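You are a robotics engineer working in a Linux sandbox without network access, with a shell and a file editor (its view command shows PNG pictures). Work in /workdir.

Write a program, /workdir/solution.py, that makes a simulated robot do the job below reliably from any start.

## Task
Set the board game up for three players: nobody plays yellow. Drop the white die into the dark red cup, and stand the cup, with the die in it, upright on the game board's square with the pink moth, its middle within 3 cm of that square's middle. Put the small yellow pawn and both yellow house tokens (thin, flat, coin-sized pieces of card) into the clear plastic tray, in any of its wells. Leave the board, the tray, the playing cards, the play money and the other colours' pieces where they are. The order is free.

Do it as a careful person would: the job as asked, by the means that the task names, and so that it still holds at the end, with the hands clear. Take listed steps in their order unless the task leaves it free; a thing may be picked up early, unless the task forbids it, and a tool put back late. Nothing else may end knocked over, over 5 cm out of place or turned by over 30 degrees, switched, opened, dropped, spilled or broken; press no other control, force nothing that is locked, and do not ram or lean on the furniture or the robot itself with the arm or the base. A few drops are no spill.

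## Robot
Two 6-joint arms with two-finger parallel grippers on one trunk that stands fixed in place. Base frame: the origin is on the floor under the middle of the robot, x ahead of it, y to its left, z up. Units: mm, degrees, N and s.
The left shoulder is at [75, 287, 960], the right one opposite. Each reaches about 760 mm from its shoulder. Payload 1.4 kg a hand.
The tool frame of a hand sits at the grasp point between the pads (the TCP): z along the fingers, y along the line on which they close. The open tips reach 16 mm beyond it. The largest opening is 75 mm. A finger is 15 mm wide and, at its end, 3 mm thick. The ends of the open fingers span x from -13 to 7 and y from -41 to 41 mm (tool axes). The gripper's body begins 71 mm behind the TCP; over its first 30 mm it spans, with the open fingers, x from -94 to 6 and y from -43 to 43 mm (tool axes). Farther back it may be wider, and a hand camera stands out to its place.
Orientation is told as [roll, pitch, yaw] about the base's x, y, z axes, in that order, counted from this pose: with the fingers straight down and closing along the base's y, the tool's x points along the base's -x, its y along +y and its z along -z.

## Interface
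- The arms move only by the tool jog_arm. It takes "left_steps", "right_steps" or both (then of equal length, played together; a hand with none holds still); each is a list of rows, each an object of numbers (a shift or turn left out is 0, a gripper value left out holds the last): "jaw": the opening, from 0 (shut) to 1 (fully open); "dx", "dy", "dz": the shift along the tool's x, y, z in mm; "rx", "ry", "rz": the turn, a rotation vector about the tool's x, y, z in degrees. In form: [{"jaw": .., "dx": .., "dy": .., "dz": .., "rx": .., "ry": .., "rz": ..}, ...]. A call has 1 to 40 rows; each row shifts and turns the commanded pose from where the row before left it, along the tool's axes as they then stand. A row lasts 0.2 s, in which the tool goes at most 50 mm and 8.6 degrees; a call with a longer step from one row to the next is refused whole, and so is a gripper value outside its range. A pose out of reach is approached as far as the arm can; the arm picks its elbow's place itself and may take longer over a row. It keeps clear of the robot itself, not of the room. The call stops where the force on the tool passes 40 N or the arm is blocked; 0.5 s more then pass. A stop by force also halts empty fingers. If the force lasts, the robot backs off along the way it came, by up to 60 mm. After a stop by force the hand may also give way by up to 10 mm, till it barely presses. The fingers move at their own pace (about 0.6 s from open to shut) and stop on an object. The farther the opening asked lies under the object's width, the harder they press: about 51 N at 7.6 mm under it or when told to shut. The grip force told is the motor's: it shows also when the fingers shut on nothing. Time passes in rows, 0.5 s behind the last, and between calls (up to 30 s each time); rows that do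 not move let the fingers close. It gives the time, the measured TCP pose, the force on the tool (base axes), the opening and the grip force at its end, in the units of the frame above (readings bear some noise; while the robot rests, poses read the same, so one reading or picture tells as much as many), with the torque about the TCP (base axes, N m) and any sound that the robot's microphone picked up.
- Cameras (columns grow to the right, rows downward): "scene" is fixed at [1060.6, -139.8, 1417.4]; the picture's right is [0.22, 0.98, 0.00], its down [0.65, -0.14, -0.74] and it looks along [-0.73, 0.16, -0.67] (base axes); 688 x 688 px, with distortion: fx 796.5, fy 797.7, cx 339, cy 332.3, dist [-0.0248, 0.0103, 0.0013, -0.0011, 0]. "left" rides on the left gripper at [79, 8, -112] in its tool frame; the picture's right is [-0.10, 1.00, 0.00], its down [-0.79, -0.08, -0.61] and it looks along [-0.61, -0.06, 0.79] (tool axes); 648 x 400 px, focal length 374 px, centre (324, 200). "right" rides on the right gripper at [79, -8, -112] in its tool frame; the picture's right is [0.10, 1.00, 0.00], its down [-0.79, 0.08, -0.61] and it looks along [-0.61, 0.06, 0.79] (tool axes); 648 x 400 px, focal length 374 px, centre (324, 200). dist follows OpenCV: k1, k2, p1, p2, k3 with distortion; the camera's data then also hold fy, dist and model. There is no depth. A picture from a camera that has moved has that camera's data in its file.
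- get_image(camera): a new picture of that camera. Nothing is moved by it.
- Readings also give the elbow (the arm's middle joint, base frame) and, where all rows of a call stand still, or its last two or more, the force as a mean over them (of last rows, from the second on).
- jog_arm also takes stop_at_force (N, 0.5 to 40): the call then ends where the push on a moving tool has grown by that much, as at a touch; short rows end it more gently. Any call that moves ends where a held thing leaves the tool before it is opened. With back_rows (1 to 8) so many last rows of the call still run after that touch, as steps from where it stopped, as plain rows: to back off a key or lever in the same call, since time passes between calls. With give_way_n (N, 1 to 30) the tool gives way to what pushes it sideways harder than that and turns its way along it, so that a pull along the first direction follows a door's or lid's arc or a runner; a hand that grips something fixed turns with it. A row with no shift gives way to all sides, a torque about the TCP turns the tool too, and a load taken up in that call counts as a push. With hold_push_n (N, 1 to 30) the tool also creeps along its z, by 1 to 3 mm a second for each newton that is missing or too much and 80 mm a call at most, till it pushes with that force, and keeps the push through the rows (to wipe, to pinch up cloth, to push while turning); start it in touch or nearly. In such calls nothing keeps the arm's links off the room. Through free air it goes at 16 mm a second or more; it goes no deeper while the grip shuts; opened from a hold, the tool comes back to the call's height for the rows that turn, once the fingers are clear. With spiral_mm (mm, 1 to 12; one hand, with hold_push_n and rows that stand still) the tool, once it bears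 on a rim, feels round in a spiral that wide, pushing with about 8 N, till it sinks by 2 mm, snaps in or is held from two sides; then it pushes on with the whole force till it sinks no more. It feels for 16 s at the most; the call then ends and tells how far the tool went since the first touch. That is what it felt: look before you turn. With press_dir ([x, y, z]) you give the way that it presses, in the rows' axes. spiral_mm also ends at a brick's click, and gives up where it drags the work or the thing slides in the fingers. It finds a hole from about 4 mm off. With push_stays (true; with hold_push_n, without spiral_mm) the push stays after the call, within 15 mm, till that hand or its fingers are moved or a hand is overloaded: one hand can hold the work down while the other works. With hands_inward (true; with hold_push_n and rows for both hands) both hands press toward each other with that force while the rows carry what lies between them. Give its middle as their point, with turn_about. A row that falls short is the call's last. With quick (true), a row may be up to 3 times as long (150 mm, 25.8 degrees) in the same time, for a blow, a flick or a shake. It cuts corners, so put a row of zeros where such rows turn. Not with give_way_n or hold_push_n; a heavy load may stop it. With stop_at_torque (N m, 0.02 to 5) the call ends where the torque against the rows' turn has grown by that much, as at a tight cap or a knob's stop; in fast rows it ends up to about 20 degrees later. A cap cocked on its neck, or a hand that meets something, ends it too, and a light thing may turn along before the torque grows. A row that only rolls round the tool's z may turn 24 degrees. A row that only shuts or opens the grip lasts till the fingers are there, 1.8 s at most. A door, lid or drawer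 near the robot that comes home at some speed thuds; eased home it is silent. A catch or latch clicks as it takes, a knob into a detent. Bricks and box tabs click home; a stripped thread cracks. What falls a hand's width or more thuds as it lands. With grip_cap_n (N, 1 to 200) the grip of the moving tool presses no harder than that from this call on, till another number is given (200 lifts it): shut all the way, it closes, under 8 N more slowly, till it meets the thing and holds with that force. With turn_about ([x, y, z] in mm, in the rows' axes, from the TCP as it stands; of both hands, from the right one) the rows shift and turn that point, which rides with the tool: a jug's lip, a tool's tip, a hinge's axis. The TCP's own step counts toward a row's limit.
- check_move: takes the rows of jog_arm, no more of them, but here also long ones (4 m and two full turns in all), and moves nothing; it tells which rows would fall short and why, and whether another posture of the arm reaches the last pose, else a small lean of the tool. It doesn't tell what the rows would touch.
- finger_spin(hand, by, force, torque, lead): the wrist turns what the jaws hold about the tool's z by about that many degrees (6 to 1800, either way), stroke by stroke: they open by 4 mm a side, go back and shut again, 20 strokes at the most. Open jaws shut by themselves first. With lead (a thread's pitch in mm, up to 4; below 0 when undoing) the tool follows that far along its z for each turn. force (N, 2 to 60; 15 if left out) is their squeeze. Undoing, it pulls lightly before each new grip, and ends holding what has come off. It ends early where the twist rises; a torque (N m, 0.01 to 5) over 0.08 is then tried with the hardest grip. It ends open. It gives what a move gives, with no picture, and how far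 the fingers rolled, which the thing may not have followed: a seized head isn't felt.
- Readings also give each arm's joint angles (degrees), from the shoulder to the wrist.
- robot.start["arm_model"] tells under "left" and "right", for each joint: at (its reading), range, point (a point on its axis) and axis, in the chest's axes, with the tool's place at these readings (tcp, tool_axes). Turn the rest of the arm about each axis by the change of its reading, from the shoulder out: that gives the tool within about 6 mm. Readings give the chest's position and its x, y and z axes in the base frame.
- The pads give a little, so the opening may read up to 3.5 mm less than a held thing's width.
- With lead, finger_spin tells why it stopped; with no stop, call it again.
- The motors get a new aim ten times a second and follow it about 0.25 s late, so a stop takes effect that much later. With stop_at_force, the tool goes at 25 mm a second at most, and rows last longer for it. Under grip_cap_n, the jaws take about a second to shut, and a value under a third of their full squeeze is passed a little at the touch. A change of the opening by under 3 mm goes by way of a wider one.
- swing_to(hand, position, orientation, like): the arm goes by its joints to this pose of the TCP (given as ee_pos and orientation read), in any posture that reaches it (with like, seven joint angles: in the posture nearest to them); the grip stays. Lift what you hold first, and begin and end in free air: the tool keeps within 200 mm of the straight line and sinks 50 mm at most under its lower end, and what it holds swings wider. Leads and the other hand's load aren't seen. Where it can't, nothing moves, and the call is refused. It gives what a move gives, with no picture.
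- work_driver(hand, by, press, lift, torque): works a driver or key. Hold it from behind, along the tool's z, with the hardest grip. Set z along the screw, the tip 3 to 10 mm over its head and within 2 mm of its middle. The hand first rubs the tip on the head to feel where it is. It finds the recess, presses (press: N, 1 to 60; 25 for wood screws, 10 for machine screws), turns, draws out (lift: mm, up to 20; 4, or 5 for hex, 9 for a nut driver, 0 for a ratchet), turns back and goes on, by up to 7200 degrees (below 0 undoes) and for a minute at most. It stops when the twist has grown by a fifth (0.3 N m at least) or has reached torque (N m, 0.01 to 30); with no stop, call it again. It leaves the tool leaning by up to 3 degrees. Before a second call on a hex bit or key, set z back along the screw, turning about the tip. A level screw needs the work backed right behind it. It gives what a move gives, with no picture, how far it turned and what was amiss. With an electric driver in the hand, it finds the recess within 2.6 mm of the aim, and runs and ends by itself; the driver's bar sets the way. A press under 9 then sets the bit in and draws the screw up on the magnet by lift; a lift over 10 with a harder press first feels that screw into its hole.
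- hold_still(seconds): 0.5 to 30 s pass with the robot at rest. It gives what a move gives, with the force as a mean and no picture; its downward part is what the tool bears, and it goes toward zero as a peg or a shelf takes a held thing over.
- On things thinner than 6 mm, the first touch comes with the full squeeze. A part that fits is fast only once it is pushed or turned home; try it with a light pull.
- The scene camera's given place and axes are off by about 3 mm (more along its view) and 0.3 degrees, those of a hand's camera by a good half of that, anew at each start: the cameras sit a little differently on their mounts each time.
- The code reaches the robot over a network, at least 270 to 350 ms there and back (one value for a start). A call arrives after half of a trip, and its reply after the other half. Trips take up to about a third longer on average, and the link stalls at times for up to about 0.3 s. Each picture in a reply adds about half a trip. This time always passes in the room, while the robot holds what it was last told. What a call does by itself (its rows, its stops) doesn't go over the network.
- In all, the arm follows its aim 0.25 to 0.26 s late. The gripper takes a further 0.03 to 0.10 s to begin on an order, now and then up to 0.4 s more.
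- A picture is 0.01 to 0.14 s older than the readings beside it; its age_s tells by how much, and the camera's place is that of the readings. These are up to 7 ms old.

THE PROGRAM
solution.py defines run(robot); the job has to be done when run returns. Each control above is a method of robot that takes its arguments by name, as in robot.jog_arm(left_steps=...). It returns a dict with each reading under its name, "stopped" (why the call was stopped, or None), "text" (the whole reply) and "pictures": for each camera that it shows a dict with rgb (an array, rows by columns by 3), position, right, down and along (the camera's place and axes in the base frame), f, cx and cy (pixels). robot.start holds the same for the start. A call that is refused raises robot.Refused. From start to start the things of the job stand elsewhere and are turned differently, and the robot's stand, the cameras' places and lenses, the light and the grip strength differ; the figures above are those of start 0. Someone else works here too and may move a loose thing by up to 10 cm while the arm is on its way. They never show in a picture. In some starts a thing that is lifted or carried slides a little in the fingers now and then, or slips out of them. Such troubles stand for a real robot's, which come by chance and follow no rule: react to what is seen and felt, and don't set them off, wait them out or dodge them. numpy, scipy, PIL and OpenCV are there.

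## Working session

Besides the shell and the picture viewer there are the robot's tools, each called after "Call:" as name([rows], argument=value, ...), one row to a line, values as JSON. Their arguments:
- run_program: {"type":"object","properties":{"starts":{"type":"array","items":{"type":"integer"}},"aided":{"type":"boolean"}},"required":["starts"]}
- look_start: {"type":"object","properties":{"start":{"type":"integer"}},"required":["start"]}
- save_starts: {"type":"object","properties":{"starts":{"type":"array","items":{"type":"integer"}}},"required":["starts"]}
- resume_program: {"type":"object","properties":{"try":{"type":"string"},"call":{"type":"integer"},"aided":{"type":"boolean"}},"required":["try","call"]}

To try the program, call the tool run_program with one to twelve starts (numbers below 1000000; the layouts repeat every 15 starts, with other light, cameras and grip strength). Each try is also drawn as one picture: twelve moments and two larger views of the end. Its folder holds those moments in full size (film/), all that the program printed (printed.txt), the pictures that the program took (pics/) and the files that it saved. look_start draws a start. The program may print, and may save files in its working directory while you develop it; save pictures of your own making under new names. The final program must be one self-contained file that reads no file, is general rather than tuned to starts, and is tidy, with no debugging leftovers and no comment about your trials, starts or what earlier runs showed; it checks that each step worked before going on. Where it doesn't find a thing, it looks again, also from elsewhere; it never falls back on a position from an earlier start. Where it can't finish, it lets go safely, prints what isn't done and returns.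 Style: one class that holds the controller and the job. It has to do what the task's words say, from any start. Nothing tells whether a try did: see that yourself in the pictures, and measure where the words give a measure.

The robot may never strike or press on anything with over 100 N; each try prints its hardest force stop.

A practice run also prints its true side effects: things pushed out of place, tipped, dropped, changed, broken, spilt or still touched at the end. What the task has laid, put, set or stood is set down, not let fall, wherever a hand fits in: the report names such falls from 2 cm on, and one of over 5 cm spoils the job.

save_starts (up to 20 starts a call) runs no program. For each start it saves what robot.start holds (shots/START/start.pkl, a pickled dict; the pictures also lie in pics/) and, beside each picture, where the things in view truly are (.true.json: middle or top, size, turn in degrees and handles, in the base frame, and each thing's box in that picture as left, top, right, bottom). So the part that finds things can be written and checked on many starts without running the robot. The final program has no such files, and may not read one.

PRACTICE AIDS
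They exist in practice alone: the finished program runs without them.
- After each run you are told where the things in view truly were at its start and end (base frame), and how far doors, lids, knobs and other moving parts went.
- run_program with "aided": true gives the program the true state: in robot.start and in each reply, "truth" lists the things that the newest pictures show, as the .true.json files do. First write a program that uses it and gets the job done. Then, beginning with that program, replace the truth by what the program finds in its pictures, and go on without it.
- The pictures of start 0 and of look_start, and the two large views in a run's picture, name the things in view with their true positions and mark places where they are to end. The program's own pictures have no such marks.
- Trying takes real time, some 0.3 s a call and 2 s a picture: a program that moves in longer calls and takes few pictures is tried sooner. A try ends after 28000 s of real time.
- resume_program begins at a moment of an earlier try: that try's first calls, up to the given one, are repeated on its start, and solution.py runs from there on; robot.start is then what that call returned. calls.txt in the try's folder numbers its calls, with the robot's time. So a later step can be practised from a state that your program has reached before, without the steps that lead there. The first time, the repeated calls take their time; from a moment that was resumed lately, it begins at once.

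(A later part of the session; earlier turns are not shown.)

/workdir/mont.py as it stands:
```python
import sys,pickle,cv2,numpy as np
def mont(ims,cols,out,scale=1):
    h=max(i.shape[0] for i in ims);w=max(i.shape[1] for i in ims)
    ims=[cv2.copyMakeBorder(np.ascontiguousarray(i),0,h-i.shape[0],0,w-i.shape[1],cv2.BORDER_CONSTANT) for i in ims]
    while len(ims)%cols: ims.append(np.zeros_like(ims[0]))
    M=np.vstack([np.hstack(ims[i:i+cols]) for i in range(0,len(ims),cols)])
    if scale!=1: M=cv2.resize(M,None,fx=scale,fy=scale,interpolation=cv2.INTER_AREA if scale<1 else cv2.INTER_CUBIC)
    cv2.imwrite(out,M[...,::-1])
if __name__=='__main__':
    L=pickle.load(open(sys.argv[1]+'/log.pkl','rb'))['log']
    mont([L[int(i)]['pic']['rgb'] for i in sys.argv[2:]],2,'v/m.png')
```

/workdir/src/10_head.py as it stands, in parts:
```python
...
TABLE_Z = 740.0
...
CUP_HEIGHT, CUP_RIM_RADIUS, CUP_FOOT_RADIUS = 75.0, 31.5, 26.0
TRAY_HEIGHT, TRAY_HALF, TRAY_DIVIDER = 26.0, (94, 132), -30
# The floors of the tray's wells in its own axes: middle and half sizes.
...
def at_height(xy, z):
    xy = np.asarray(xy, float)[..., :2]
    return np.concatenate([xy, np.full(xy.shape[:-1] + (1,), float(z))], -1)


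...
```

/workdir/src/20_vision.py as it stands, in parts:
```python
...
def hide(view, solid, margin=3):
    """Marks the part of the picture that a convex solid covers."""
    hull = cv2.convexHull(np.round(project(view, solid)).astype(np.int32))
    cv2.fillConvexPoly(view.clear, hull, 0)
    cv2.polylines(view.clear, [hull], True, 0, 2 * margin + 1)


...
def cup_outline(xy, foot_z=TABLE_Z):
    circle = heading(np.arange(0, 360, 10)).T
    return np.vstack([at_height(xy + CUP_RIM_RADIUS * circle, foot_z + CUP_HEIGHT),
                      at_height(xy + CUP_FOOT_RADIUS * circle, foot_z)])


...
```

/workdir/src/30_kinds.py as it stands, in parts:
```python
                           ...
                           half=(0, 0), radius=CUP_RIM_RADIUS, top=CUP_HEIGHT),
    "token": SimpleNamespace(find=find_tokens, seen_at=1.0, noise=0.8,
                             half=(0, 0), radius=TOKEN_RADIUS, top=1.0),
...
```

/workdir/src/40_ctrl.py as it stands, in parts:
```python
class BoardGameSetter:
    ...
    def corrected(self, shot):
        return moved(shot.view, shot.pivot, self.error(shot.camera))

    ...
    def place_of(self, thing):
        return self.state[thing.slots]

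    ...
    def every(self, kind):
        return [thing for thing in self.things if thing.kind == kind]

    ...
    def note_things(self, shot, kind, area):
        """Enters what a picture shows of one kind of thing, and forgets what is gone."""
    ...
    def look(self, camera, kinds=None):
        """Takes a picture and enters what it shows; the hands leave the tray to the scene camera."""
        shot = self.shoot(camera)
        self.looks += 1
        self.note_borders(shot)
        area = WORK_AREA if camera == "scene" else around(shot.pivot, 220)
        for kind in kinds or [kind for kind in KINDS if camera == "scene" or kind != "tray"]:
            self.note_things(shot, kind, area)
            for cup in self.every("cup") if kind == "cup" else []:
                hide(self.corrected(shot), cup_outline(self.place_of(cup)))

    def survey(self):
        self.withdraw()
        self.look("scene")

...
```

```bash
            raise Setback(f"the fingers missed the {kind}")
        return hand, pose

    def trim_roll(self, hand, pose, xy):
        """A missed token is pushed toward the finger that stood too high."""
        self.go(hand, raised(pose, 35), opening=GRIPS["token"].opening, rest=3)
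        self.look(hand)
        push = (self.place_of(self.nearest("token", xy)) - xy) @ tool_axes(pose)[:2, 1]
        if 3 < abs(push) < 25:
            self.roll_trim[hand] = float(np.clip(self.roll_trim[hand] - 1.3 * np.sign(push), -4, 4))

    def carry(self, pose, least_lift):
        """Takes the load to above a pose, as low as the things on the way allow."""
        hand, start = self.load.hand, self.true_pose(self.load.hand)
        points = hand_points(self.opening(hand) + 10)
        if self.load.kind == "cup":
            grasp = self.load.grasp
            outline = cup_outline(in_base(grasp, (-9, 0, -14))[0, :2])
            points = np.vstack([points, (outline - grasp[:3]) @ tool_axes(grasp)])
        for z in np.arange(pose[2] + least_lift, TRAVEL_Z + 40, 6):
            way = at_least(np.linspace(start, pose, 20), z)
            if self.clearance(in_base(way, points)).min() > 15:
                break
        self.rise(hand, z)
        self.go(hand, way[-1], stride=20)
        self.check_load()

    def check_load(self):
        if not self.holding():
            raise Setback(f"the {self.load.kind} slipped out")

    def release(self):
        """Opens just enough to let go, and draws the fingers straight up."""
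        hand, kind = self.load.hand, self.load.kind
        self.grip(hand, FULL_OPENING if kind == "cup" else self.opening(hand) + 10)
        self.load = None
        self.go(hand, raised(self.true_pose(hand), GRIPS[kind].over + 25), stride=8)

    def let_go_safely(self):
        """Puts what a hand still holds back where it was taken."""
        if self.load:
            with suppress(Setback, self.robot.Refused):
                if self.holding():
                    self.carry(self.load.taken_at, 20)
                    self.lower(self.load.hand, self.load.taken_at, 10, 2)
            with suppress(Setback, self.robot.Refused):
                self.release()
            self.load = None

    def bring(self, plan_release, target, least_lift, camera):
        """Carries the load over its target and looks whether that is still there."""
        for _ in range(4):
            aimed = plan_release(self.load.hand, self.load.grasp)
            place = self.place_of(self.find(target))
            self.carry(aimed, least_lift)
            self.look(camera, [target])
            shift = self.place_of(self.find(target)) - place
            if np.linalg.norm(shift) < 8:
                return aimed + np.r_[shift, 0, 0, 0, 0]
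        raise Setback(f"the {target} does not stay in one place")

    # ------------------------------------------------------------ the job

    def drop_die(self):
        self.find("cup")
        hand, _ = self.pick("die", self.plan_in_cup)
        pose = self.bring(self.plan_in_cup, "cup", 42, hand)
        if self.find("cup").last_look != self.looks or not self.lower(hand, pose, 30, 0):
            raise Setback("the fingers did not find the cup's mouth")
        self.check_load()
        self.release()
        self.die_in_cup = self.peek_into_cup()
        if not self.die_in_cup:
            raise Setback("the die does not show in the cup")

    def peek_into_cup(self):
        """Looks down into the cup, from a second side too if the die does not show."""
        cup = self.find("cup")
        floor = at_height(self.place_of(cup), TABLE_Z)
        sight = np.add(CAMERA, 250 * np.array([-np.sin(np.radians(18)), 0, np.cos(np.radians(18))]))
        leans = [(0, pitch, yaw) for pitch in (8, 4, 0) for yaw in range(-120, 121, 15)]
        poses = [pose_with(sight, floor, lean) for lean in leans]
        yaws = []
        for hand, pose in self.ranked(HANDS, poses, [-lean[1] for lean in leans], FULL_OPENING):
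            if len(yaws) < 2 and all(abs(pose[5] - yaw) >= 60 for yaw in yaws):
                yaws.append(pose[5])
                self.travel(hand, pose, FULL_OPENING)
                shot = self.shoot(hand)
                self.note_things(shot, "cup", around(floor, 150))
                if cup_holds_die(self.corrected(shot), self.place_of(self.find("cup"))):
                    return True
        return False

    def stand_cup(self):
        self.find("moth")
        hand, grasp = self.pick("cup", self.plan_on_moth)
        pose = self.bring(self.plan_on_moth, "moth", 18, "scene")
        self.lower(hand, raised(pose, self.load.taken_at[2] - grasp[2]), 10, 5)
        self.check_load()
        self.release()

    def stow(self, kind):
        self.find("tray")
        hand, _ = self.pick(kind, self.plan_in_tray)
        pose = self.bring(self.plan_in_tray, "tray", 44, "scene")
        if not self.lower(hand, pose, 14, 0):
            raise Setback("the fingers did not get down to the tray's floor")
        self.check_load()
        xy = in_base(self.true_pose(hand), (0, 0, TIP))[0, :2]
        self.release()
        self.add_thing(kind, xy).stowed = True
        self.look(hand)

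    def cup_is_on_moth(self):
        return any(distance(self.place_of(cup), self.place_of(moth)) < 18
                   for cup in self.every("cup") for moth in self.every("moth"))

    def open_steps(self):
        """What is not yet done, and the step that does it."""
        steps = [("the die is not in the cup", self.die_in_cup, self.drop_die),
                 ("the cup is not on the moth square", self.cup_is_on_moth(), self.stand_cup),
                 ("the yellow pawn is not in the tray", self.stowed("pawn"), partial(self.stow, "pawn")),
                 ("a yellow token is not in the tray", len(self.stowed("token")) > 1, partial(self.stow, "token"))]
        return {lack: step for lack, done, step in steps if not done}

    def set_up(self):
        """Works through the open steps; one that fails three times makes way for the others."""
        for hand in HANDS:
            self.park(hand)
        tries = Counter()
        while True:
            self.survey()
            steps = self.open_steps()
            lack = min(steps, key=lambda lack: tries[lack] // 3, default=None)
            if lack is None or tries[lack] >= 9:
                break
            tries[lack] += 1
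            try:
                steps[lack]()
            except (Setback, self.robot.Refused) as trouble:
                print(f"Setback: {trouble}.")
                self.let_go_safely()
        print("Not done: " + "; ".join(steps) + "." if steps else "The game is set up for three players.")


def run(robot):
    BoardGameSetter(robot).set_up()
E
cat > src_dev.py <<'E'


# ======== dev hooks
import pickle, time
np.set_printoptions(precision=1,suppress=True,linewidth=220)
_NAMES=dict(token='yellow house token',pawn='yellow pawn',die='die',cup='dice cup',moth='pink moth square',tray='clear game tray')
class Dbg(BoardGameSetter):
    n=0; log=[]; truth={}
    def shoot(s,camera):
        g=s.robot.get_image(camera=camera); s.n+=1
        s.tr=g.get('truth')
        class R:
            def get_image(_,camera): return g
        real=s.robot; s.robot=R()
        try: shot=BoardGameSetter.shoot(s,camera)
        finally: s.robot=real
        v=s.corrected(shot)
        s.log.append(dict(cam=camera,pic=g['pictures'][camera],place=v.place,axes=v.axes,clear=v.clear.copy(),truth=s.tr,things=[(t.kind,s.place_of(t)) for t in s.things]))
        print(f'[pic {s.n} {camera} t={s.reading["clock"]}]', '' if camera=='scene' else (s.true_pose(camera), s.error(camera)))
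        return shot
    def look(s,camera,kinds=None):
        t0=time.process_time(); BoardGameSetter.look(s,camera,kinds); out=[]
        for t in s.things:
            if t.last_look==s.looks:
                e=''
                T=[q for q in (s.tr['things'] if isinstance(s.tr,dict) else s.tr or []) if q['name']==_NAMES[t.kind]]
                if T:
                    q=min(T,key=lambda q:distance(q.get('centre',q.get('top')),s.place_of(t))); e=f" e{s.place_of(t)-q.get('centre',q.get('top'))[:2]}"
                out.append(f"{t.kind}{s.place_of(t).round(0)}{'' if t.kind in('token','cup','moth') else round(t.yaw)} s{t.score:.2f}{e}")
        print('    ',' | '.join(out),'  unseen:',[t.kind for t in s.things if t.last_look!=s.looks],f'{time.process_time()-t0:.1f}s')
    def lower(s,hand,pose,over,press):
        r=BoardGameSetter.lower(s,hand,pose,over,press); print('  lower',hand,pose,'miss',s.true_pose(hand)-pose,'lag',s.read_pose(hand)-s.command[hand],r); return r
    def grip(s,hand,opening,**o):
        w=s.opening(hand); BoardGameSetter.grip(s,hand,opening,**o); print('  grip',hand,w,'->',s.opening(hand),s.reading[hand+'_grasp_force'])
    def carry(s,pose,lift):
        h=s.load.hand; w=s.opening(h); BoardGameSetter.carry(s,pose,lift); print('  carried',s.load.kind,s.true_pose(h),'w',w,s.opening(h))
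    def pick(s,kind,plan):
        print('== pick',kind); return BoardGameSetter.pick(s,kind,plan)
    def peek_into_cup(s):
        r=BoardGameSetter.peek_into_cup(s); print('  peek',r); return r
def run(robot):
    s=Dbg(robot)
    try: s.set_up()
    finally: pickle.dump(s.log,open('log.pkl','wb'))
E
cat > build.sh <<'E'
cd /workdir; cat src/*.py > lib.py
if [ "$1" = final ]; then cp lib.py solution.py; else cat lib.py src_dev.py > solution.py; fi
E
sh build.sh; sed -i 's/find_border(v,WORK_AREA,k)/find_border(v,k)/' t1.py; python3 t1.py token,pawn,die,cup,moth,tray,edge,stripe | cut -c1-330
```

```text
0 | token [-0.2  0. ] s0.66 [ 0.4 -0.2] s0.64 | pawn [ 0.1 -1.5] 174 s1.33 | die [-0.5  0.3] 0 s0.82 | cup [-1.5  0.7] s0.86 | moth [-2.3  1. ] s0.51 | tray [ 3.2 -1. ] 0 s0.80 | edge [ 378.2 -148.8  379.1  333. ] | stripe [629.  -18.9 629.5 248.1]
1 | token [ 1.  -0.4] s0.62 [0.4 0. ] s0.61 | pawn [ 1.3 -2.2] 174 s1.29 | die COUNT [ 0.7 -0.2] -1 s0.86 [ 277.6 -128.6] 11 s0.79 | cup [-0.4 -0.4] s0.81 | moth [0.8 1.6] s0.45 | tray [ 1.2 -2.3] 0 s0.82 | edge [ 380.2 -164.9  378.5  359.8] | stripe [630.3  13.9 629.5 318.8]
2 | token [ 0.6 -0.8] s0.58 [ 0.4 -0.2] s0.54 | pawn [ 1.1 -1.9] 170 s1.15 | die COUNT | cup [-2.8 -0.1] s0.80 | moth [-1.1  2.8] s0.52 | tray [ 3.5 -1.2] 0 s0.80 | edge [379.2 -83.6 379.2 406.7] | stripe [629.3  20.7 629.5 344. ]
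3 | token [0.2 0.6] s0.64 [0.2 0.4] s0.61 | pawn [ 0.1 -1.3] 172 s1.26 | die COUNT [-0.7  0.7] -1 s0.84 [305.8 -91.1] -19 s0.81 | cup [-1.4  0.3] s0.81 | moth [-1.6  1.6] s0.49 | tray [1.6 0.3] -1 s0.80 | edge [ 377.9 -192.9  379.2  382.9] | stripe [629.3  10.7 630.  328.3]
4 | token [0.2 0.4] s0.58 [-0.2  0.4] s0.57 | pawn [ 0.2 -1.7] 175 s1.23 | die [-0.4  0.6] -3 s0.82 | cup [-3.1 -0.1] s0.80 | moth [-0.4  1.1] s0.47 | tray [2.4 0.8] 1 s0.79 | edge [ 378.2 -187.4  378.1  366.8] | stripe [630.2  25.1 630.  349.8]
5 | token [ 1.  -0.2] s0.51 [0.4 0. ] s0.50 | pawn [ 0.6 -2.3] 169 s1.20 | die COUNT | cup [-3.9  1.2] s0.86 | moth [-1.7  0.2] s0.54 | tray [ 0.8 -0.2] -1 s0.78 | edge [378.5 -91.9 379.4 427.7] | stripe [629.8  25.  630.8 375.2]
6 | token [0.  0.8] s0.64 [-0.2 -0.2] s0.48 | pawn [-0.2 -3.6] -180 s1.09 | die [-0.1  0.8] -5 s0.85 | cup [-0.   2.8] s0.80 | moth [-2.3  1.7] s0.48 | tray [-1.2  1.5] 0 s0.78 | edge [ 377.8 -116.   377.2  291.7] | stripe [628.5  29.1 629.  370.9]
7 | token [-0.4  0.4] s0.69 [-0.4  0.6] s0.55 | pawn [-0.1 -1.8] 174 s1.18 | die [-0.5  0.6] -2 s0.86 | cup [-3.1  1.2] s0.78 | moth [-0.6  1.6] s0.42 | tray [ 0.  -0.6] 0 s0.76 | edge [ 378.3 -250.8  378.2  312.2] | stripe [629.5  12.2 629.5 307.8]
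8 | token [-0.2  0.2] s0.80 [-0.2  0. ] s0.76 | pawn [ 1.  -2.2] 172 s1.18 | die [0.7 0.4] 1 s0.85 | cup [0.9 0.3] s0.83 | moth [1.3 3.4] s0.46 | tray [1.2 2.8] 0 s0.80 | edge [ 380.1 -169.6  378.4  354.3] | stripe [630.1  25.  629.  377.4]
9 | token [0.  0.6] s0.60 [0.2 0.4] s0.58 | pawn [-0.2 -1.7] 175 s1.24 | die [-0.6  0.7] -1 s0.83 | cup [-2.8  1. ] s0.79 | moth [-1.5  1.6] s0.46 | tray [-1.2 -0.3] 0 s0.77 | edge [ 378.  -253.3  378.5  341.7] | stripe [629.2   8.8 629.7 295.2]
10 | token [0.  0.2] s0.72 [1.4 1. ] s0.63 | pawn [ 1.7 -2. ] 171 s1.15 | die COUNT | cup [ 0.2 -0.4] s0.83 | moth [1.4 6. ] s0.42 | tray [3.9 3. ] 1 s0.75 | edge [ 380.3 -184.4  378.8  354. ] | stripe [629.9   5.7 629.2 316. ]
11 | token [0.4 0.2] s0.66 [ 0.4 -0.2] s0.56 | pawn [ 0.4 -1.8] 168 s1.30 | die [298.2 -40.8] 5 s0.78 | cup [-2.6  1. ] s0.84 | moth [-1.5  1.5] s0.50 | tray [ 4.  -0.3] 0 s0.78 | edge [ 378.5 -138.2  379.2  357.5] | stripe [629.6  25.7 629.9 358.3]
12 | token [0.6 0.4] s0.64 [ 0.4 -0.2] s0.62 | pawn [ 0.7 -1.3] 173 s1.38 | die [-0.1  0.6] -2 s0.86 | cup [-2.7  0.5] s0.83 | moth [-0.5  2. ] s0.44 | tray [1.8 0.9] -1 s0.80 | edge [ 378.2 -181.2  379.   337.8] | stripe [629.8  -3.  630.2 238.7]
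13 | token [0.6 1. ] s0.78 [0.6 0.8] s0.78 | pawn [ 1.1 -1.1] 173 s1.34 | die COUNT | cup [-1.3  0.6] s0.85 | moth [-1.3  2.2] s0.52 | tray [ 1.7 -0.1] -1 s0.83 | edge [ 379.3 -242.3  379.6  320.2] | stripe [629.7  19.  630.1 333. ]
14 | token [ 0.6 -0.4] s0.53 [ 0.8 -0.4] s0.47 | pawn [-0.1 -3. ] 180 s1.11 | die [-0.2  1.9] -1 s0.85 | cup [-0.9  2.9] s0.81 | moth [-2.9  1.2] s0.48 | tray [-1.7 -0.5] -1 s0.75 | edge [377.6 -87.2 379.1 442.9] | stripe [628.7  43.7 630.2 415.3]
{'token': 0.71, 'pawn': 0.76, 'die': 3.46, 'cup': 0.17, 'moth': 0.44, 'tray': 1.22, 'edge': 0.19, 'stripe': 0.2}
```

```bash
cd /workdir && python3 - <<'E'
s=open('src/40_ctrl.py').read()
s=s.replace('''            self.note_things(shot, kind, area)
            for cup in self.every("cup") if kind == "cup" else []:
                hide(self.corrected(shot), cup_outline(self.place_of(cup)))
''','''            self.note_things(shot, kind, area)
            for thing in self.every(kind):
                if kind == "cup":
                    hide(self.corrected(shot), cup_outline(self.place_of(thing)))
                elif kind == "moth" and camera == "scene":
                    hide(self.corrected(shot), at_height(self.place_of(thing) + BOARD_CORNERS, TABLE_Z))
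''')
open('src/40_ctrl.py','w').write(s)
s=open('src/10_head.py').read()
s=s.replace('''TRAY_HEIGHT, TRAY_HALF,''','''BOARD_CORNERS = [(x, y) for x in (-33, 400) for y in (-285, 120)]  # from the moth square's middle
TRAY_HEIGHT, TRAY_HALF,''',1)
open('src/10_head.py','w').write(s)
s=open('src/30_kinds.py').read()
a=s.index('    "moth":'); b=s.index('}\nSMALL')
blk=s[a:b]; s=s[:a]+s[b:]
s=s.replace('    "token": SimpleNamespace(find',blk+'    "token": SimpleNamespace(find')
open('src/30_kinds.py','w').write(s)
E
sh build.sh; python3 -c "import solution"
```

```text
(no output)
```

Call:
run_program(starts=[0], aided=true)

```text
start 0: the program ran to its end; ended at 438 s after 153 calls; force stops 0; side effects: none; picture: runs/007_start0/film.png
truly, at the start (base frame, mm): die middle [458.0, -23.0, 746.0], turned -150.0 degrees; dice cup middle [424.0, -136.0, 778.0], turned 129.0 degrees; pink moth square top [545.0, -219.0, 741.0], turned -90.0 degrees; yellow pawn middle [425.0, 53.0, 745.0], turned -90.0 degrees; clear game tray middle [594.0, 152.0, 753.0], turned 90.0 degrees; yellow house token middle [427.0, 121.0, 740.0], turned -105.0 degrees; yellow house token middle [408.0, 164.0, 740.0], turned 20.0 degrees; yellow-backed golden moth card middle [450.0, -247.0, 744.0]; yellow-backed silver whale card middle [453.0, -247.0, 746.0]; yellow-backed night moth card middle [449.0, -247.0, 743.0]; yellow-backed white egret card middle [453.0, -247.0, 745.0]; yellow-backed sand crab card middle [447.0, -249.0, 742.0]; yellow-backed purple crab card middle [443.0, -249.0, 740.0]; yellow-backed red crane card middle [452.0, -248.0, 745.0]; yellow-backed turtle card middle [445.0, -251.0, 741.0]; yellow-backed speckled hen card middle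 [451.0, -250.0, 744.0]
truly, at the end (base frame, mm): dice cup middle [541.0, -222.0, 778.0], turned 130.0 degrees; pink moth square top [545.0, -219.0, 741.0], turned -90.0 degrees; yellow pawn middle [518.0, 207.0, 749.0], turned 33.0 degrees; clear game tray middle [590.0, 227.0, 753.0], turned 92.0 degrees; yellow house token middle [512.0, 262.0, 744.0], turned -105.0 degrees; yellow house token middle [408.0, 169.0, 750.0], turned 15.0 degrees; yellow-backed purple crab card middle [443.0, -249.0, 740.0]; yellow-backed turtle card middle [445.0, -251.0, 741.0]; yellow-backed sand crab card middle [447.0, -249.0, 742.0]; yellow-backed golden moth card middle [450.0, -247.0, 744.0]; yellow-backed night moth card middle [449.0, -247.0, 743.0]; yellow-backed speckled hen card middle [451.0, -250.0, 744.0]; yellow-backed silver whale card middle [453.0, -247.0, 746.0]; yellow-backed red crane card middle [452.0, -248.0, 745.0]; blue-backed golden carp card middle [454.0, -352.0, 746.0]; blue-backed pink moth card middle [449.0, -347.0, 740.0]
oken'] 2.0s
  lower left [512.5 213.5 757.1   0.  -20.  -60. ] miss [ 1.1 -0.4  2.5 -0.1 -0.3 -0. ] lag [ 3.2 -2.3  8.7  0.3 -0.8  0. ] True
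  grip left 12.2 -> 21.9 0.1
[pic 34 left t=372.6] (array([508.8, 212.8, 793.2,  -1.1, -19.5, -59.8]), array([ 0.9,  1.9, -2. , -1.5, -0.3, -3.7]))
     pawn[515. 204.]127 s1.35 e[-2.7 -3.4] | token[402. 154.] s0.73 e[ -5.7 -15.1]   unseen: ['moth', 'token', 'cup', 'tray', 'token'] 3.4s
[pic 35 scene t=382.6] 
     cup[ 536. -228.] s0.92 e[-5. -6.] | tray[590. 220.]91 s0.73 e[-0.4 -7.4] | token[509. 258.] s1.30 e[-3.4 -3.6]   unseen: ['moth', 'token', 'pawn', 'token'] 5.3s
== pick token
[pic 36 left t=391.3] (array([386.2, 157.7, 888.5,   0.7,  -0.1,  -0.3]), array([ 1.3,  2.1, -2.1, -1.1,  1. , -4.2]))
     token[512. 257.] s0.77 e[ 0.3 -5.3]   unseen: ['moth', 'token', 'cup', 'tray', 'pawn'] 3.7s
Setback: no hand can take the token to its place.
[pic 37 scene t=398.8] 
     cup[ 536. -228.] s0.92 e[-5.  -5.9] | tray[589. 220.]91 s0.73 e[-0.9 -7.3] | token[507. 258.] s0.61 e[-4.6 -3.6] | pawn[ 418. -273.]108 s1.50 e[-100.2 -479.8]   unseen: ['moth', 'token', 'pawn'] 7.2s
== pick token
Setback: no hand can take the token to its place.
[pic 38 scene t=398.8] 
     cup[ 536. -228.] s0.92 e[-5.1 -5.9] | tray[589. 220.]91 s0.73 e[-1.2 -7.3] | token[507. 258.] s0.60 e[-4.7 -3.6]   unseen: ['moth', 'token', 'pawn'] 7.2s
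== pick token
Setback: no hand can take the token to its place.
[pic 39 scene t=398.8] 
     cup[ 536. -228.] s0.92 e[-5.1 -5.9] | tray[589. 220.]91 s0.73 e[-1.4 -7.2] | token[507. 258.] s0.60 e[-4.7 -3.6] | pawn[ 418. -276.]105 s1.51 e[ -99.9 -483. ]   unseen: ['moth', 'token', 'pawn'] 7.1s
== pick token
Setback: no hand can take the token to its place.
[pic 40 scene t=398.8] 
     cup[ 536. -228.] s0.92 e[-5.1 -5.9] | tray[588. 220.]91 s0.72 e[-1.6 -7.2] | token[507. 258.] s0.61 e[-4.7 -3.6]   unseen: ['moth', 'token', 'pawn'] 7.2s
== pick token
Setback: no hand can take the token to its place.
[pic 41 scene t=398.8] 
     cup[ 536. -228.] s0.92 e[-5.1 -5.9] | tray[588. 220.]91 s0.73 e[-1.8 -7.2] | token[507. 258.] s0.60 e[-4.7 -3.6] | pawn[ 418. -275.]115 s1.51 e[ -99.7 -482.2]   unseen: ['moth', 'token', 'pawn'] 7.2s
== pick token
Setback: no hand can take the token to its place.
[pic 42 scene t=398.8] 
     cup[ 536. -228.] s0.92 e[-5.2 -6. ] | tray[588. 220.]91 s0.73 e[-1.9 -7.2] | token[507. 258.] s0.61 e[-4.7 -3.5]   unseen: ['moth', 'token', 'pawn'] 7.2s
Not done: a yellow token is not in the tray.
```

```bash
cd /workdir && cut -c1-300 runs/007_start0/printed.txt | head -120
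```

```text
[pic 1 scene t=2.8] 
     cup[ 427. -136.] s0.84 e[2.8 0. ] | moth[ 546. -220.] s0.53 e[ 1.4 -0.9] | tray[600. 148.]91 s0.81 e[ 6.2 -4. ] | token[433. 117.] s0.68 e[ 5.8 -4. ] | token[414. 159.] s0.65 e[ 6.4 -4.6] | token[ 424. -235.] s0.43 e[  -2.8 -355.8] | pawn[ 428. -269.]104 s1.51 e[   3.3 -322.3] | pawn[431.  48.]
== pick die
[pic 2 right t=11.9] (array([408.2, -58.7, 884.3,   0.3, -17.8,  29.2]), array([0., 0., 0., 0., 0., 0.]))
     token[428. 116.] s0.77 e[ 0.5 -5.1] | token[409. 158.] s0.74 e[ 1.3 -5.6] | pawn[425.  45.]91 s1.15 e[-0.  -7.5] | die[457. -27.]30 s0.85 e[-1.  -3.6]   unseen: ['cup', 'moth', 'tray', 'token', 'pawn'] 2.4s
[pic 3 right t=18.0] (array([455.4, -26.5, 797.4,   0.2, -18.7,  30.3]), array([ 0.8, -1. ,  1.9,  0.8,  0.4,  0.5]))
     token[427. 116.] s0.94 e[ 0.2 -4.7] | pawn[425.  46.]89 s1.11 e[-0.3 -7.2]   unseen: ['cup', 'moth', 'tray', 'token', 'token', 'pawn'] 2.3s
Setback: the die is not where it was seen.
[pic 4 scene t=26.5] 
     cup[ 421. -138.] s0.85 e[-3.3 -2.1] | moth[ 541. -222.] s0.53 e[-4.3 -3.2] | tray[596. 147.]91 s0.80 e[ 1.6 -5.3] | token[427. 116.] s0.94 e[ 0.  -4.8] | token[409. 159.] s0.74 e[ 0.6 -5.4] | pawn[425.  46.]89 s1.11 e[-0.4 -7.2] | die[457. -27.]30 s0.82 e[-1.5 -3.9]   unseen: [] 5.3s
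== pick die
[pic 5 right t=35.4] (array([402.6, -58.3, 882.6,   0.7, -17.6,  29.3]), array([ 0.9, -1. ,  2.2,  0.7,  0.4, -0.3]))
     token[427. 116.] s0.78 e[ 0.  -4.7] | token[409. 159.] s0.79 e[ 0.7 -5.3] | pawn[425.  46.]91 s1.14 e[-0.4 -7.2] | die[457. -26.]30 s0.86 e[-1.4 -3.4]   unseen: ['cup', 'moth', 'tray'] 2.6s
[pic 6 right t=41.7] (array([454.2, -25.5, 797.9,   0.4, -18.6,  29.7]), array([ 1. , -1. ,  2.1,  0.7,  0.3, -0.3]))
     token[427. 117.] s0.95 e[ 0.1 -4.4] | pawn[425.  46.]90 s1.12 e[-0.4 -7.1] | die[456. -26.]30 s0.85 e[-1.6 -3.1]   unseen: ['cup', 'moth', 'tray', 'token'] 2.3s
  lower right [452.9 -28.1 757.1   0.  -18.   30. ] miss [ 1.4  0.6 -0.8 -0.2 -0.4  0.3] lag [ 1.8  2.6  9.1  0.1 -0.9 -0.1] True
  grip right 34.2 -> 12.6 11.3
  carried die [ 415.8 -139.   845.5   -0.6  -17.4   29.9] w 12.6 12.6
[pic 7 right t=58.3] (array([ 416.2, -139. ,  845.4,   -0.6,  -17.4,   29.8]), array([ 0.9, -1.1,  2.2,  0.6,  0.4, -0.2]))
     cup[ 425. -137.] s0.65 e[ 0.8 -1.1]   unseen: ['moth', 'tray', 'token', 'token', 'pawn'] 0.4s
  lower right [ 419.8 -139.9  806.8    0.   -18.    30. ] miss [ 2.3  0.5  4.8 -0.1 -0.8  0.3] lag [ 1.7  1.1  4.7 -0.5 -0.6  0.1] True
  grip right 12.6 -> 22.6 0.1
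[pic 8 right t=74.1] (array([ 421.5, -118.3,  867.8,   -0.1,    7.5,  104.7]), array([ 1.3, -0.7,  2.1,  0.5,  0.3, -0.6]))
[pic 9 left t=83.2] (array([378.5,   8.9, 930.4,  -0.8,  -0.4,   0. ]), array([0., 0., 0., 0., 0., 0.]))
     token[424. 114.] s0.85 e[-2.9 -6.7] | token[405. 157.] s0.88 e[-2.6 -7.1] | pawn[422.  43.]93 s1.41 e[-3.  -9.5] | cup[ 423. -146.] s0.81 e[ -1.2 -10.4]   unseen: ['moth', 'tray'] 3.9s
  peek True
[pic 10 scene t=91.0] 
     moth[ 539. -224.] s0.54 e[-5.7 -5.4] | tray[594. 145.]91 s0.80 e[-0.5 -6.9] | token[424. 114.] s0.85 e[-2.9 -6.8] | token[405. 157.] s0.88 e[-2.6 -7.2] | pawn[422.  43.]93 s1.41 e[-3.  -9.5] | cup[ 421. -144.] s0.81 e[-2.5 -8.5]   unseen: [] 7.3s
== pick cup
[pic 11 right t=101.7] (array([ 371.3, -148.1,  881.9,    0.5,  -17. ,    0.1]), array([ 0.9, -1.1,  2.4, -1.9, -2.2, -0.6]))
     pawn[422.  44.]93 s1.11 e[-3.  -9.4] | cup[ 422. -142.] s0.67 e[-2.2 -5.5]   unseen: ['moth', 'tray', 'token', 'token'] 3.9s
[pic 12 right t=108.5] (array([ 417.5, -138.2,  856.3,    0.5,  -18.4,   -0. ]), array([ 1. , -1.1,  2.5, -1.9, -2.5, -0.2]))
     cup[ 421. -141.] s0.64 e[-2.7 -5.1] | token[ 430. -238.] s0.43 e[   3.2 -358.9]   unseen: ['moth', 'tray', 'token', 'token', 'pawn'] 3.9s
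  lower right [ 417.1 -141.1  798.9    0.   -18.     0. ] miss [ 0.7 -0.6 -0.4 -0.1  0.1  0.1] lag [ 1.   1.9  4.6  0.5 -0.3  0. ] True
  grip right 75.1 -> 60.4 20.0
  carried cup [ 534.2 -223.6  819.8   -0.8  -18.4    0. ] w 60.4 59.2
[pic 13 scene t=126.2] 
        unseen: ['moth', 'tray', 'token', 'token', 'pawn', 'token'] 1.0s
  lower right [ 534.9 -224.2  798.     0.   -18.     0. ] miss [-0.5 -0.6 -6.6  0.3  0.3  0. ] lag [ 0.4  0.6  4.9 -0.2 -0.4  0.1] True
  grip right 59.1 -> 75.0 0.0
[pic 14 scene t=140.8] 
     tray[594. 145.]90 s0.79 e[-0.3 -6.7] | token[424. 115.] s0.85 e[-3.  -6.4] | token[405. 157.] s0.88 e[-2.8 -6.7] | pawn[422.  44.]93 s1.11 e[-3.1 -9.4] | cup[ 537. -228.] s0.91 e[-4.  -5.5] | pawn[ 419. -274.]105 s1.50 e[  -6.  -326.8]   unseen: ['moth', 'token'] 7.4s
== pick pawn
[pic 15 left t=152.6] (array([420.7,  58.2, 889.4,   0.9,   1.3, -87. ]), array([ 1.8,  2.3, -1.8,  1.9,  3.6, -2.3]))
        unseen: ['moth', 'tray', 'token', 'token', 'token', 'cup', 'pawn'] 3.7s
Setback: no hand can take the pawn to its place.
[pic 16 scene t=161.5] 
     tray[594. 145.]91 s0.79 e[ 0.  -6.8] | token[424. 115.] s0.85 e[-2.9 -6.4] | token[405. 157.] s0.88 e[-2.6 -6.7] | cup[ 537. -228.] s0.91 e[-4.  -5.6] | pawn[422.  45.]82 s1.30 e[-3.3 -8. ]   unseen: ['moth', 'token'] 7.3s
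== pick pawn
[pic 17 left t=173.5] (array([423.6,  62.4, 887.9,   0.8,   1.4, -97.4]), array([ 1.8,  2.3, -1.9,  1.5,  3.6, -2.5]))
     pawn[422.  48.]99 s1.20 e[-2.5 -4.9]   unseen: ['moth', 'tray', 'token', 'token', 'token', 'cup'] 3.8s
[pic 18 left t=181.8] (array([426.1,  46.4, 797.7,   0.8,  -0.4, -81.5]), array([ 2.1,  2.3, -1.7,  1.4,  3.1, -3.1]))
     pawn[423.  46.]90 s1.35 e[-2.3 -6.6]   unseen: ['moth', 'tray', 'token', 'token', 'token', 'cup'] 3.8s
  lower left [422.7  47.4 756.    0.    0.  -90. ] miss [-2.1  0.4 -1.2 -0.5  0.2  0.1] lag [ 0.9 -0.4  7.9  0.3 -0.3  0.4] True
  grip left 33.6 -> 11.0 8.9
Setback: a move ended early: stopped in row 3 (left hand): the held thing left the tool; the commanded pose is now the measured one.
  grip left 0.0 -> 10.3 0.1
[pic 19 scene t=208.2] 
     tray[594. 145.]90 s0.79 e[ 0.1 -6.7] | token[424. 115.] s0.85 e[-3.1 -6.2] | token[405. 157.] s0.88 e[-2.8 -6.5] | cup[ 537. -228.] s0.91 e[-4.2 -5.7] | pawn[ 420. -275.]116 s1.51 e[ -15.3 -299.4] | pawn[430.  21.]129 s1.23 e[-5.4 -2.8]   unseen: ['moth', 'token'] 7.3s
== pick pawn
Setback: no hand can take the pawn to its place.
[pic 20 scene t=208.2] 
     tray[594. 145.]90 s0.79 e[ 0.1 -6.7] | token[424. 115.] s0.85 e[-3.1 -6.2] | token[405. 157.] s0.88 e[-2.9 -6.5] | cup[ 537. -228.] s0.91 e[-4.3 -5.7] | pawn[ 420. -275.]112 s1.51 e[ -15.4 -299.3] | pawn[430.  21.]129 s1.23 e[-5.4 -2.8]   unseen: ['moth', 'token'] 7.3s
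== pick token
[pic 21 left t=226.8] (array([388.7, 154.2, 888.1,   0.7,  -0.5,  14.8]), array([ 1.2,  2.7, -1.8,  1.4,  3.3, -3.9]))
     token[425. 115.] s0.91 e[-2.5 -5.8] | token[406. 158.] s0.94 e[-2.  -6.1] | pawn[430.  21.]120 s1.24 e[-4.6 -2.5]   unseen: ['moth', 'tray', 'token', 'cup', 'pawn'] 3.4s
[pic 22 left t=234.5] (array([409.5, 157.1, 789.3,  -0.3,  -0.7,  15.1]), array([ 1.1,  2.4, -2. , -0. ,  2.1, -4. ]))
     token[425. 116.] s1.18 e[-2.4 -5.4] | token[406. 158.] s1.28 e[-2.  -5.7] | pawn[430.  23.]120 s1.13 e[-4.5 -1.4]   unseen: ['moth', 'tray', 'token', 'cup', 'pawn'] 3.1s
  lower left [406.  158.3 756.    0.    0.   15. ] miss [ 0.7  1.5 -4.3 -0.2  0.  -0.1] lag [ 3.6 -1.1  7.5 -0.3 -0.9  0. ] True
  grip left 38.4 -> 19.4 11.0
Setback: a move ended early: stopped in row 5 (left hand): the held thing left the tool; the commanded pose is now the measured one.
  grip left 0.2 -> 10.6 0.1
[pic 23 scene t=259.1] 
     tray[595. 146.]90 s0.78 e[ 1.1 -6.4] | token[425. 116.] s1.18 e[-2.4 -5.5] | cup[ 537. -227.] s0.92 e[-4.4 -5.3] | pawn[ 419. -275.]109 s1.50 e[ -15.7 -298.8] | pawn[430.  23.]120 s1.13 e[-4.6 -1.4]   unseen: ['moth', 'token'] 7.4s
== pick token
[pic 24 left t=270.9] (array([424.8, 134.6, 887.5,   0.4,   1.2, -89.5]), array([ 1.6,  2.1, -2. , -0.4,  1.7, -4.2]))
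     token[424. 116.] s0.98 e[-2.6 -5.2] | pawn[430.  22.]122 s1.23 e[-4.8 -1.6]   unseen: ['moth', 'tray', 'token', 'cup', 'pawn'] 3.8s
[pic 25 left t=278.8] (array([427.5, 116.6, 792.4,   0.9,  -0.1, -90.1]), array([ 1.7,  2.1, -2. , -0.3,  1.7, -4. ]))
     token[424. 116.] s1.26 e[-2.6 -5.3] | pawn[430.  22.]122 s1.38 e[-4.9 -1.9]   unseen: ['moth', 'tray', 'token', 'cup', 'pawn'] 2.7s
  lower left [424.4 115.7 756.    0.    0.  -90. ] miss [ 2.2 -2.5 -2.1  0.5 -0.5 -0. ] lag [ 2.8 -1.   7.7  0.6 -0.2 -0. ] True
  grip left 38.5 -> 19.5 10.5
  carried token [518.8 188.1 804.9   0.2  -0.4 -89.7] w 19.5 19.5
[pic 26 scene t=295.3] 
     tray[594. 220.]92 s0.62 e[ 2.3 -6.8]   unseen: ['moth', 'token', 'cup', 'pawn', 'pawn'] 1.4s
  carried token [515.9 259.8 796.4  -0.7  -0.1 -89.8] w 19.5 19.5
[pic 27 scene t=299.4] 
     tray[592. 220.]91 s0.65 e[ 0.  -6.9]   unseen: ['moth', 'token', 'cup', 'pawn', 'pawn'] 1.4s
  lower left [515.6 260.4 756.    0.    0.  -90. ] miss [-0.3 -0.1  0.7  0.1 -0.2 -0.2] lag [ 2.2 -1.3  8.4  0.9 -0.3  0. ] True
  grip left 19.5 -> 29.7 0.6
[pic 28 left t=309.7] (array([509. , 261.2, 785.5,  -1.3,   0.1, -90.3]), array([ 0.8,  2.5, -2. , -1.1, -0.2, -4.3]))
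     token[510. 260.] s1.30 e[-2.7 -2.2]   unseen: ['moth', 'token', 'cup', 'pawn', 'pawn', 'tray'] 2.7s
[pic 29 scene t=319.2] 
     cup[ 537. -227.] s0.91 e[-4.4 -5.3] | pawn[ 419. -274.]98 s1.50 e[ -16.1 -298.4] | pawn[430.  22.]122 s1.38 e[-5.1 -1.9] | tray[591. 220.]91 s0.71 e[-0.1 -6.8] | token[509. 259.] s1.30 e[-3.9 -2.8]   unseen: ['moth', 'token'] 5.4s
== pick token
Setback: no hand can take the token to its place.
[pic 30 scene t=319.2] 
     cup[ 536. -227.] s0.92 e[-4.6 -5.4] | pawn[430.  22.]122 s1.38 e[-5.2 -1.8] | tray[590. 220.]91 s0.72 e[-0.7 -6.9] | token[509. 259.] s1.30 e[-4.4 -3. ]   unseen: ['moth', 'token'] 7.4s
== pick pawn
[pic 31 left t=336.6] (array([408.5,  65.2, 885.1,   1.5, -11.1, -58. ]), array([ 1.9,  1.7, -2. , -0.3,  2.3, -4. ]))
     pawn[430.  22.]121 s1.42 e[-5.2 -2.1]   unseen: ['moth', 'token', 'cup', 'tray', 'token'] 3.0s
[pic 32 left t=343.9] (array([431.5,  23.1, 797.3,   0.9, -12.6, -59.5]), array([ 2.1,  1.6, -2. ,  0.2,  2.6, -4.2]))
     pawn[430.  21.]121 s1.40 e[-5.2 -3. ]   unseen: ['moth', 'token', 'cup', 'tray', 'token'] 2.2s
  lower left [428.2  23.6 756.9   0.  -12.  -59.2] miss [ 1.2 -1.  -0.7 -0.1 -0.2 -0.2] lag [ 4.3 -0.9  7.3  0.6 -0.8 -0.4] True
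  grip left 33.4 -> 12.2 13.5
  carried pawn [511.7 210.1 805.   -0.3 -20.8 -59.8] w 12.2 12.2
[pic 33 scene t=361.0] 
     tray[590. 220.]91 s0.68 e[-1.  -7.4]   unseen: ['moth', 'token', 'cup', 'token'] 2.0s
  lower left [512.5 213.5 757.1   0.  -20.  -60. ] miss [ 1.1 -0.4  2.5 -0.1 -0.3 -0. ] lag [ 3.2 -2.3  8.7  0.3 -0.8  0. ] True
  grip left 12.2 -> 21.9 0.1
[pic 34 left t=372.6] (array([508.8, 212.8, 793.2,  -1.1, -19.5, -59.8]), array([ 0.9,  1.9, -2. , -1.5, -0.3, -3.7]))
     pawn[515. 204.]127 s1.35 e[-2.7 -3.4] | token[402. 154.] s0.73 e[ -5.7 -15.1]   unseen: ['moth', 'token', 'cup', 'tray', 'token'] 3.4s
[pic 35 scene t=382.6] 
     cup[ 536. -228.] s0.92 e[-5. -6.] | tray[590. 220.]91 s0.73 e[-0.4 -7.4] | token[509. 258.] s1.30 e[-3.4 -3.6]   unseen: ['moth', 'token', 'pawn', 'token'] 5.3s
== pick token
[pic 36 left t=391.3] (array([386.2, 157.7, 888.5,   0.7,  -0.1,  -0.3]), array([ 1.3,  2.1, -2.1, -1.1,  1. , -4.2]))
     token[512. 257.] s0.77 e[ 0.3 -5.3]   unseen: ['moth', 'token', 'cup', 'tray', 'pawn'] 3.7s
Setback: no hand can take the token to its place.
[pic 37 scene t=398.8] 
     cup[ 536. -228.] s0.92 e[-5.  -5.9] | tray[589. 220.]91 s0.73 e[-0.9 -7.3] | token[507. 258.] s0.61 e[-4.6 -3.6] | pawn[ 418. -273.]108 s1.50 e[-100.2 -479.8]   unseen: ['moth', 'token', 'pawn'] 7.2s
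== pick token
```

View /workdir/runs/007_start0/film.png

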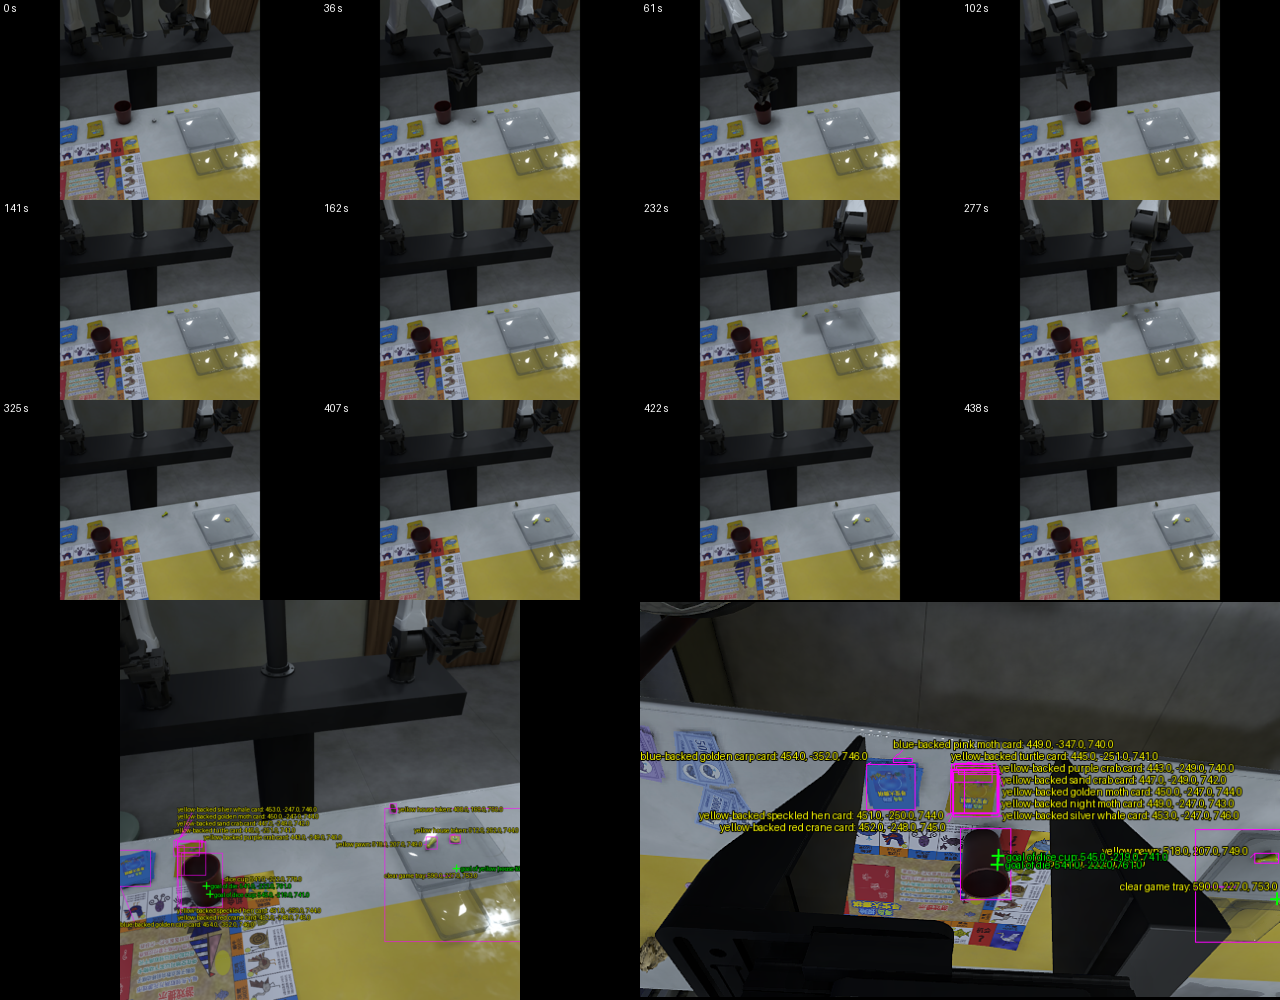

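```bash
cd /workdir && cat > vw.py <<'E'
import sys,pickle,cv2,numpy as np
from mont import mont
L=pickle.load(open(f'runs/{sys.argv[1]}/log.pkl','rb'))
ims=[]
for a in sys.argv[2:]:
    im=L[int(a)-1]['pic']['rgb'].copy()
    if im.shape[0]>400: im=im[250:650,20:668].copy()
    im=(255*(im/255.)**.75).astype(np.uint8)
    cv2.putText(im,a,(5,25),0,.8,(255,255,0),2); ims.append(im)
mont(ims,3 if len(ims)>4 else 2,'v/m.png',0.8 if len(ims)>4 else 1)
E
python3 vw.py 007_start0 3 7 8 9 12 15 18 22 23 34 36 13; cat runs/007_start0/calls.txt | sed -n 1,12p | cut -c1-200
```

```text
1 1.4 s swing_to
2 2.8 s swing_to
3 3.1 s get_image
4 11.9 s jog_arm
5 12.2 s get_image
6 16.0 s jog_arm
7 18.0 s jog_arm
8 18.4 s get_image
9 22.8 s jog_arm
10 25.5 s jog_arm
11 26.5 s swing_to
12 26.8 s get_image
```

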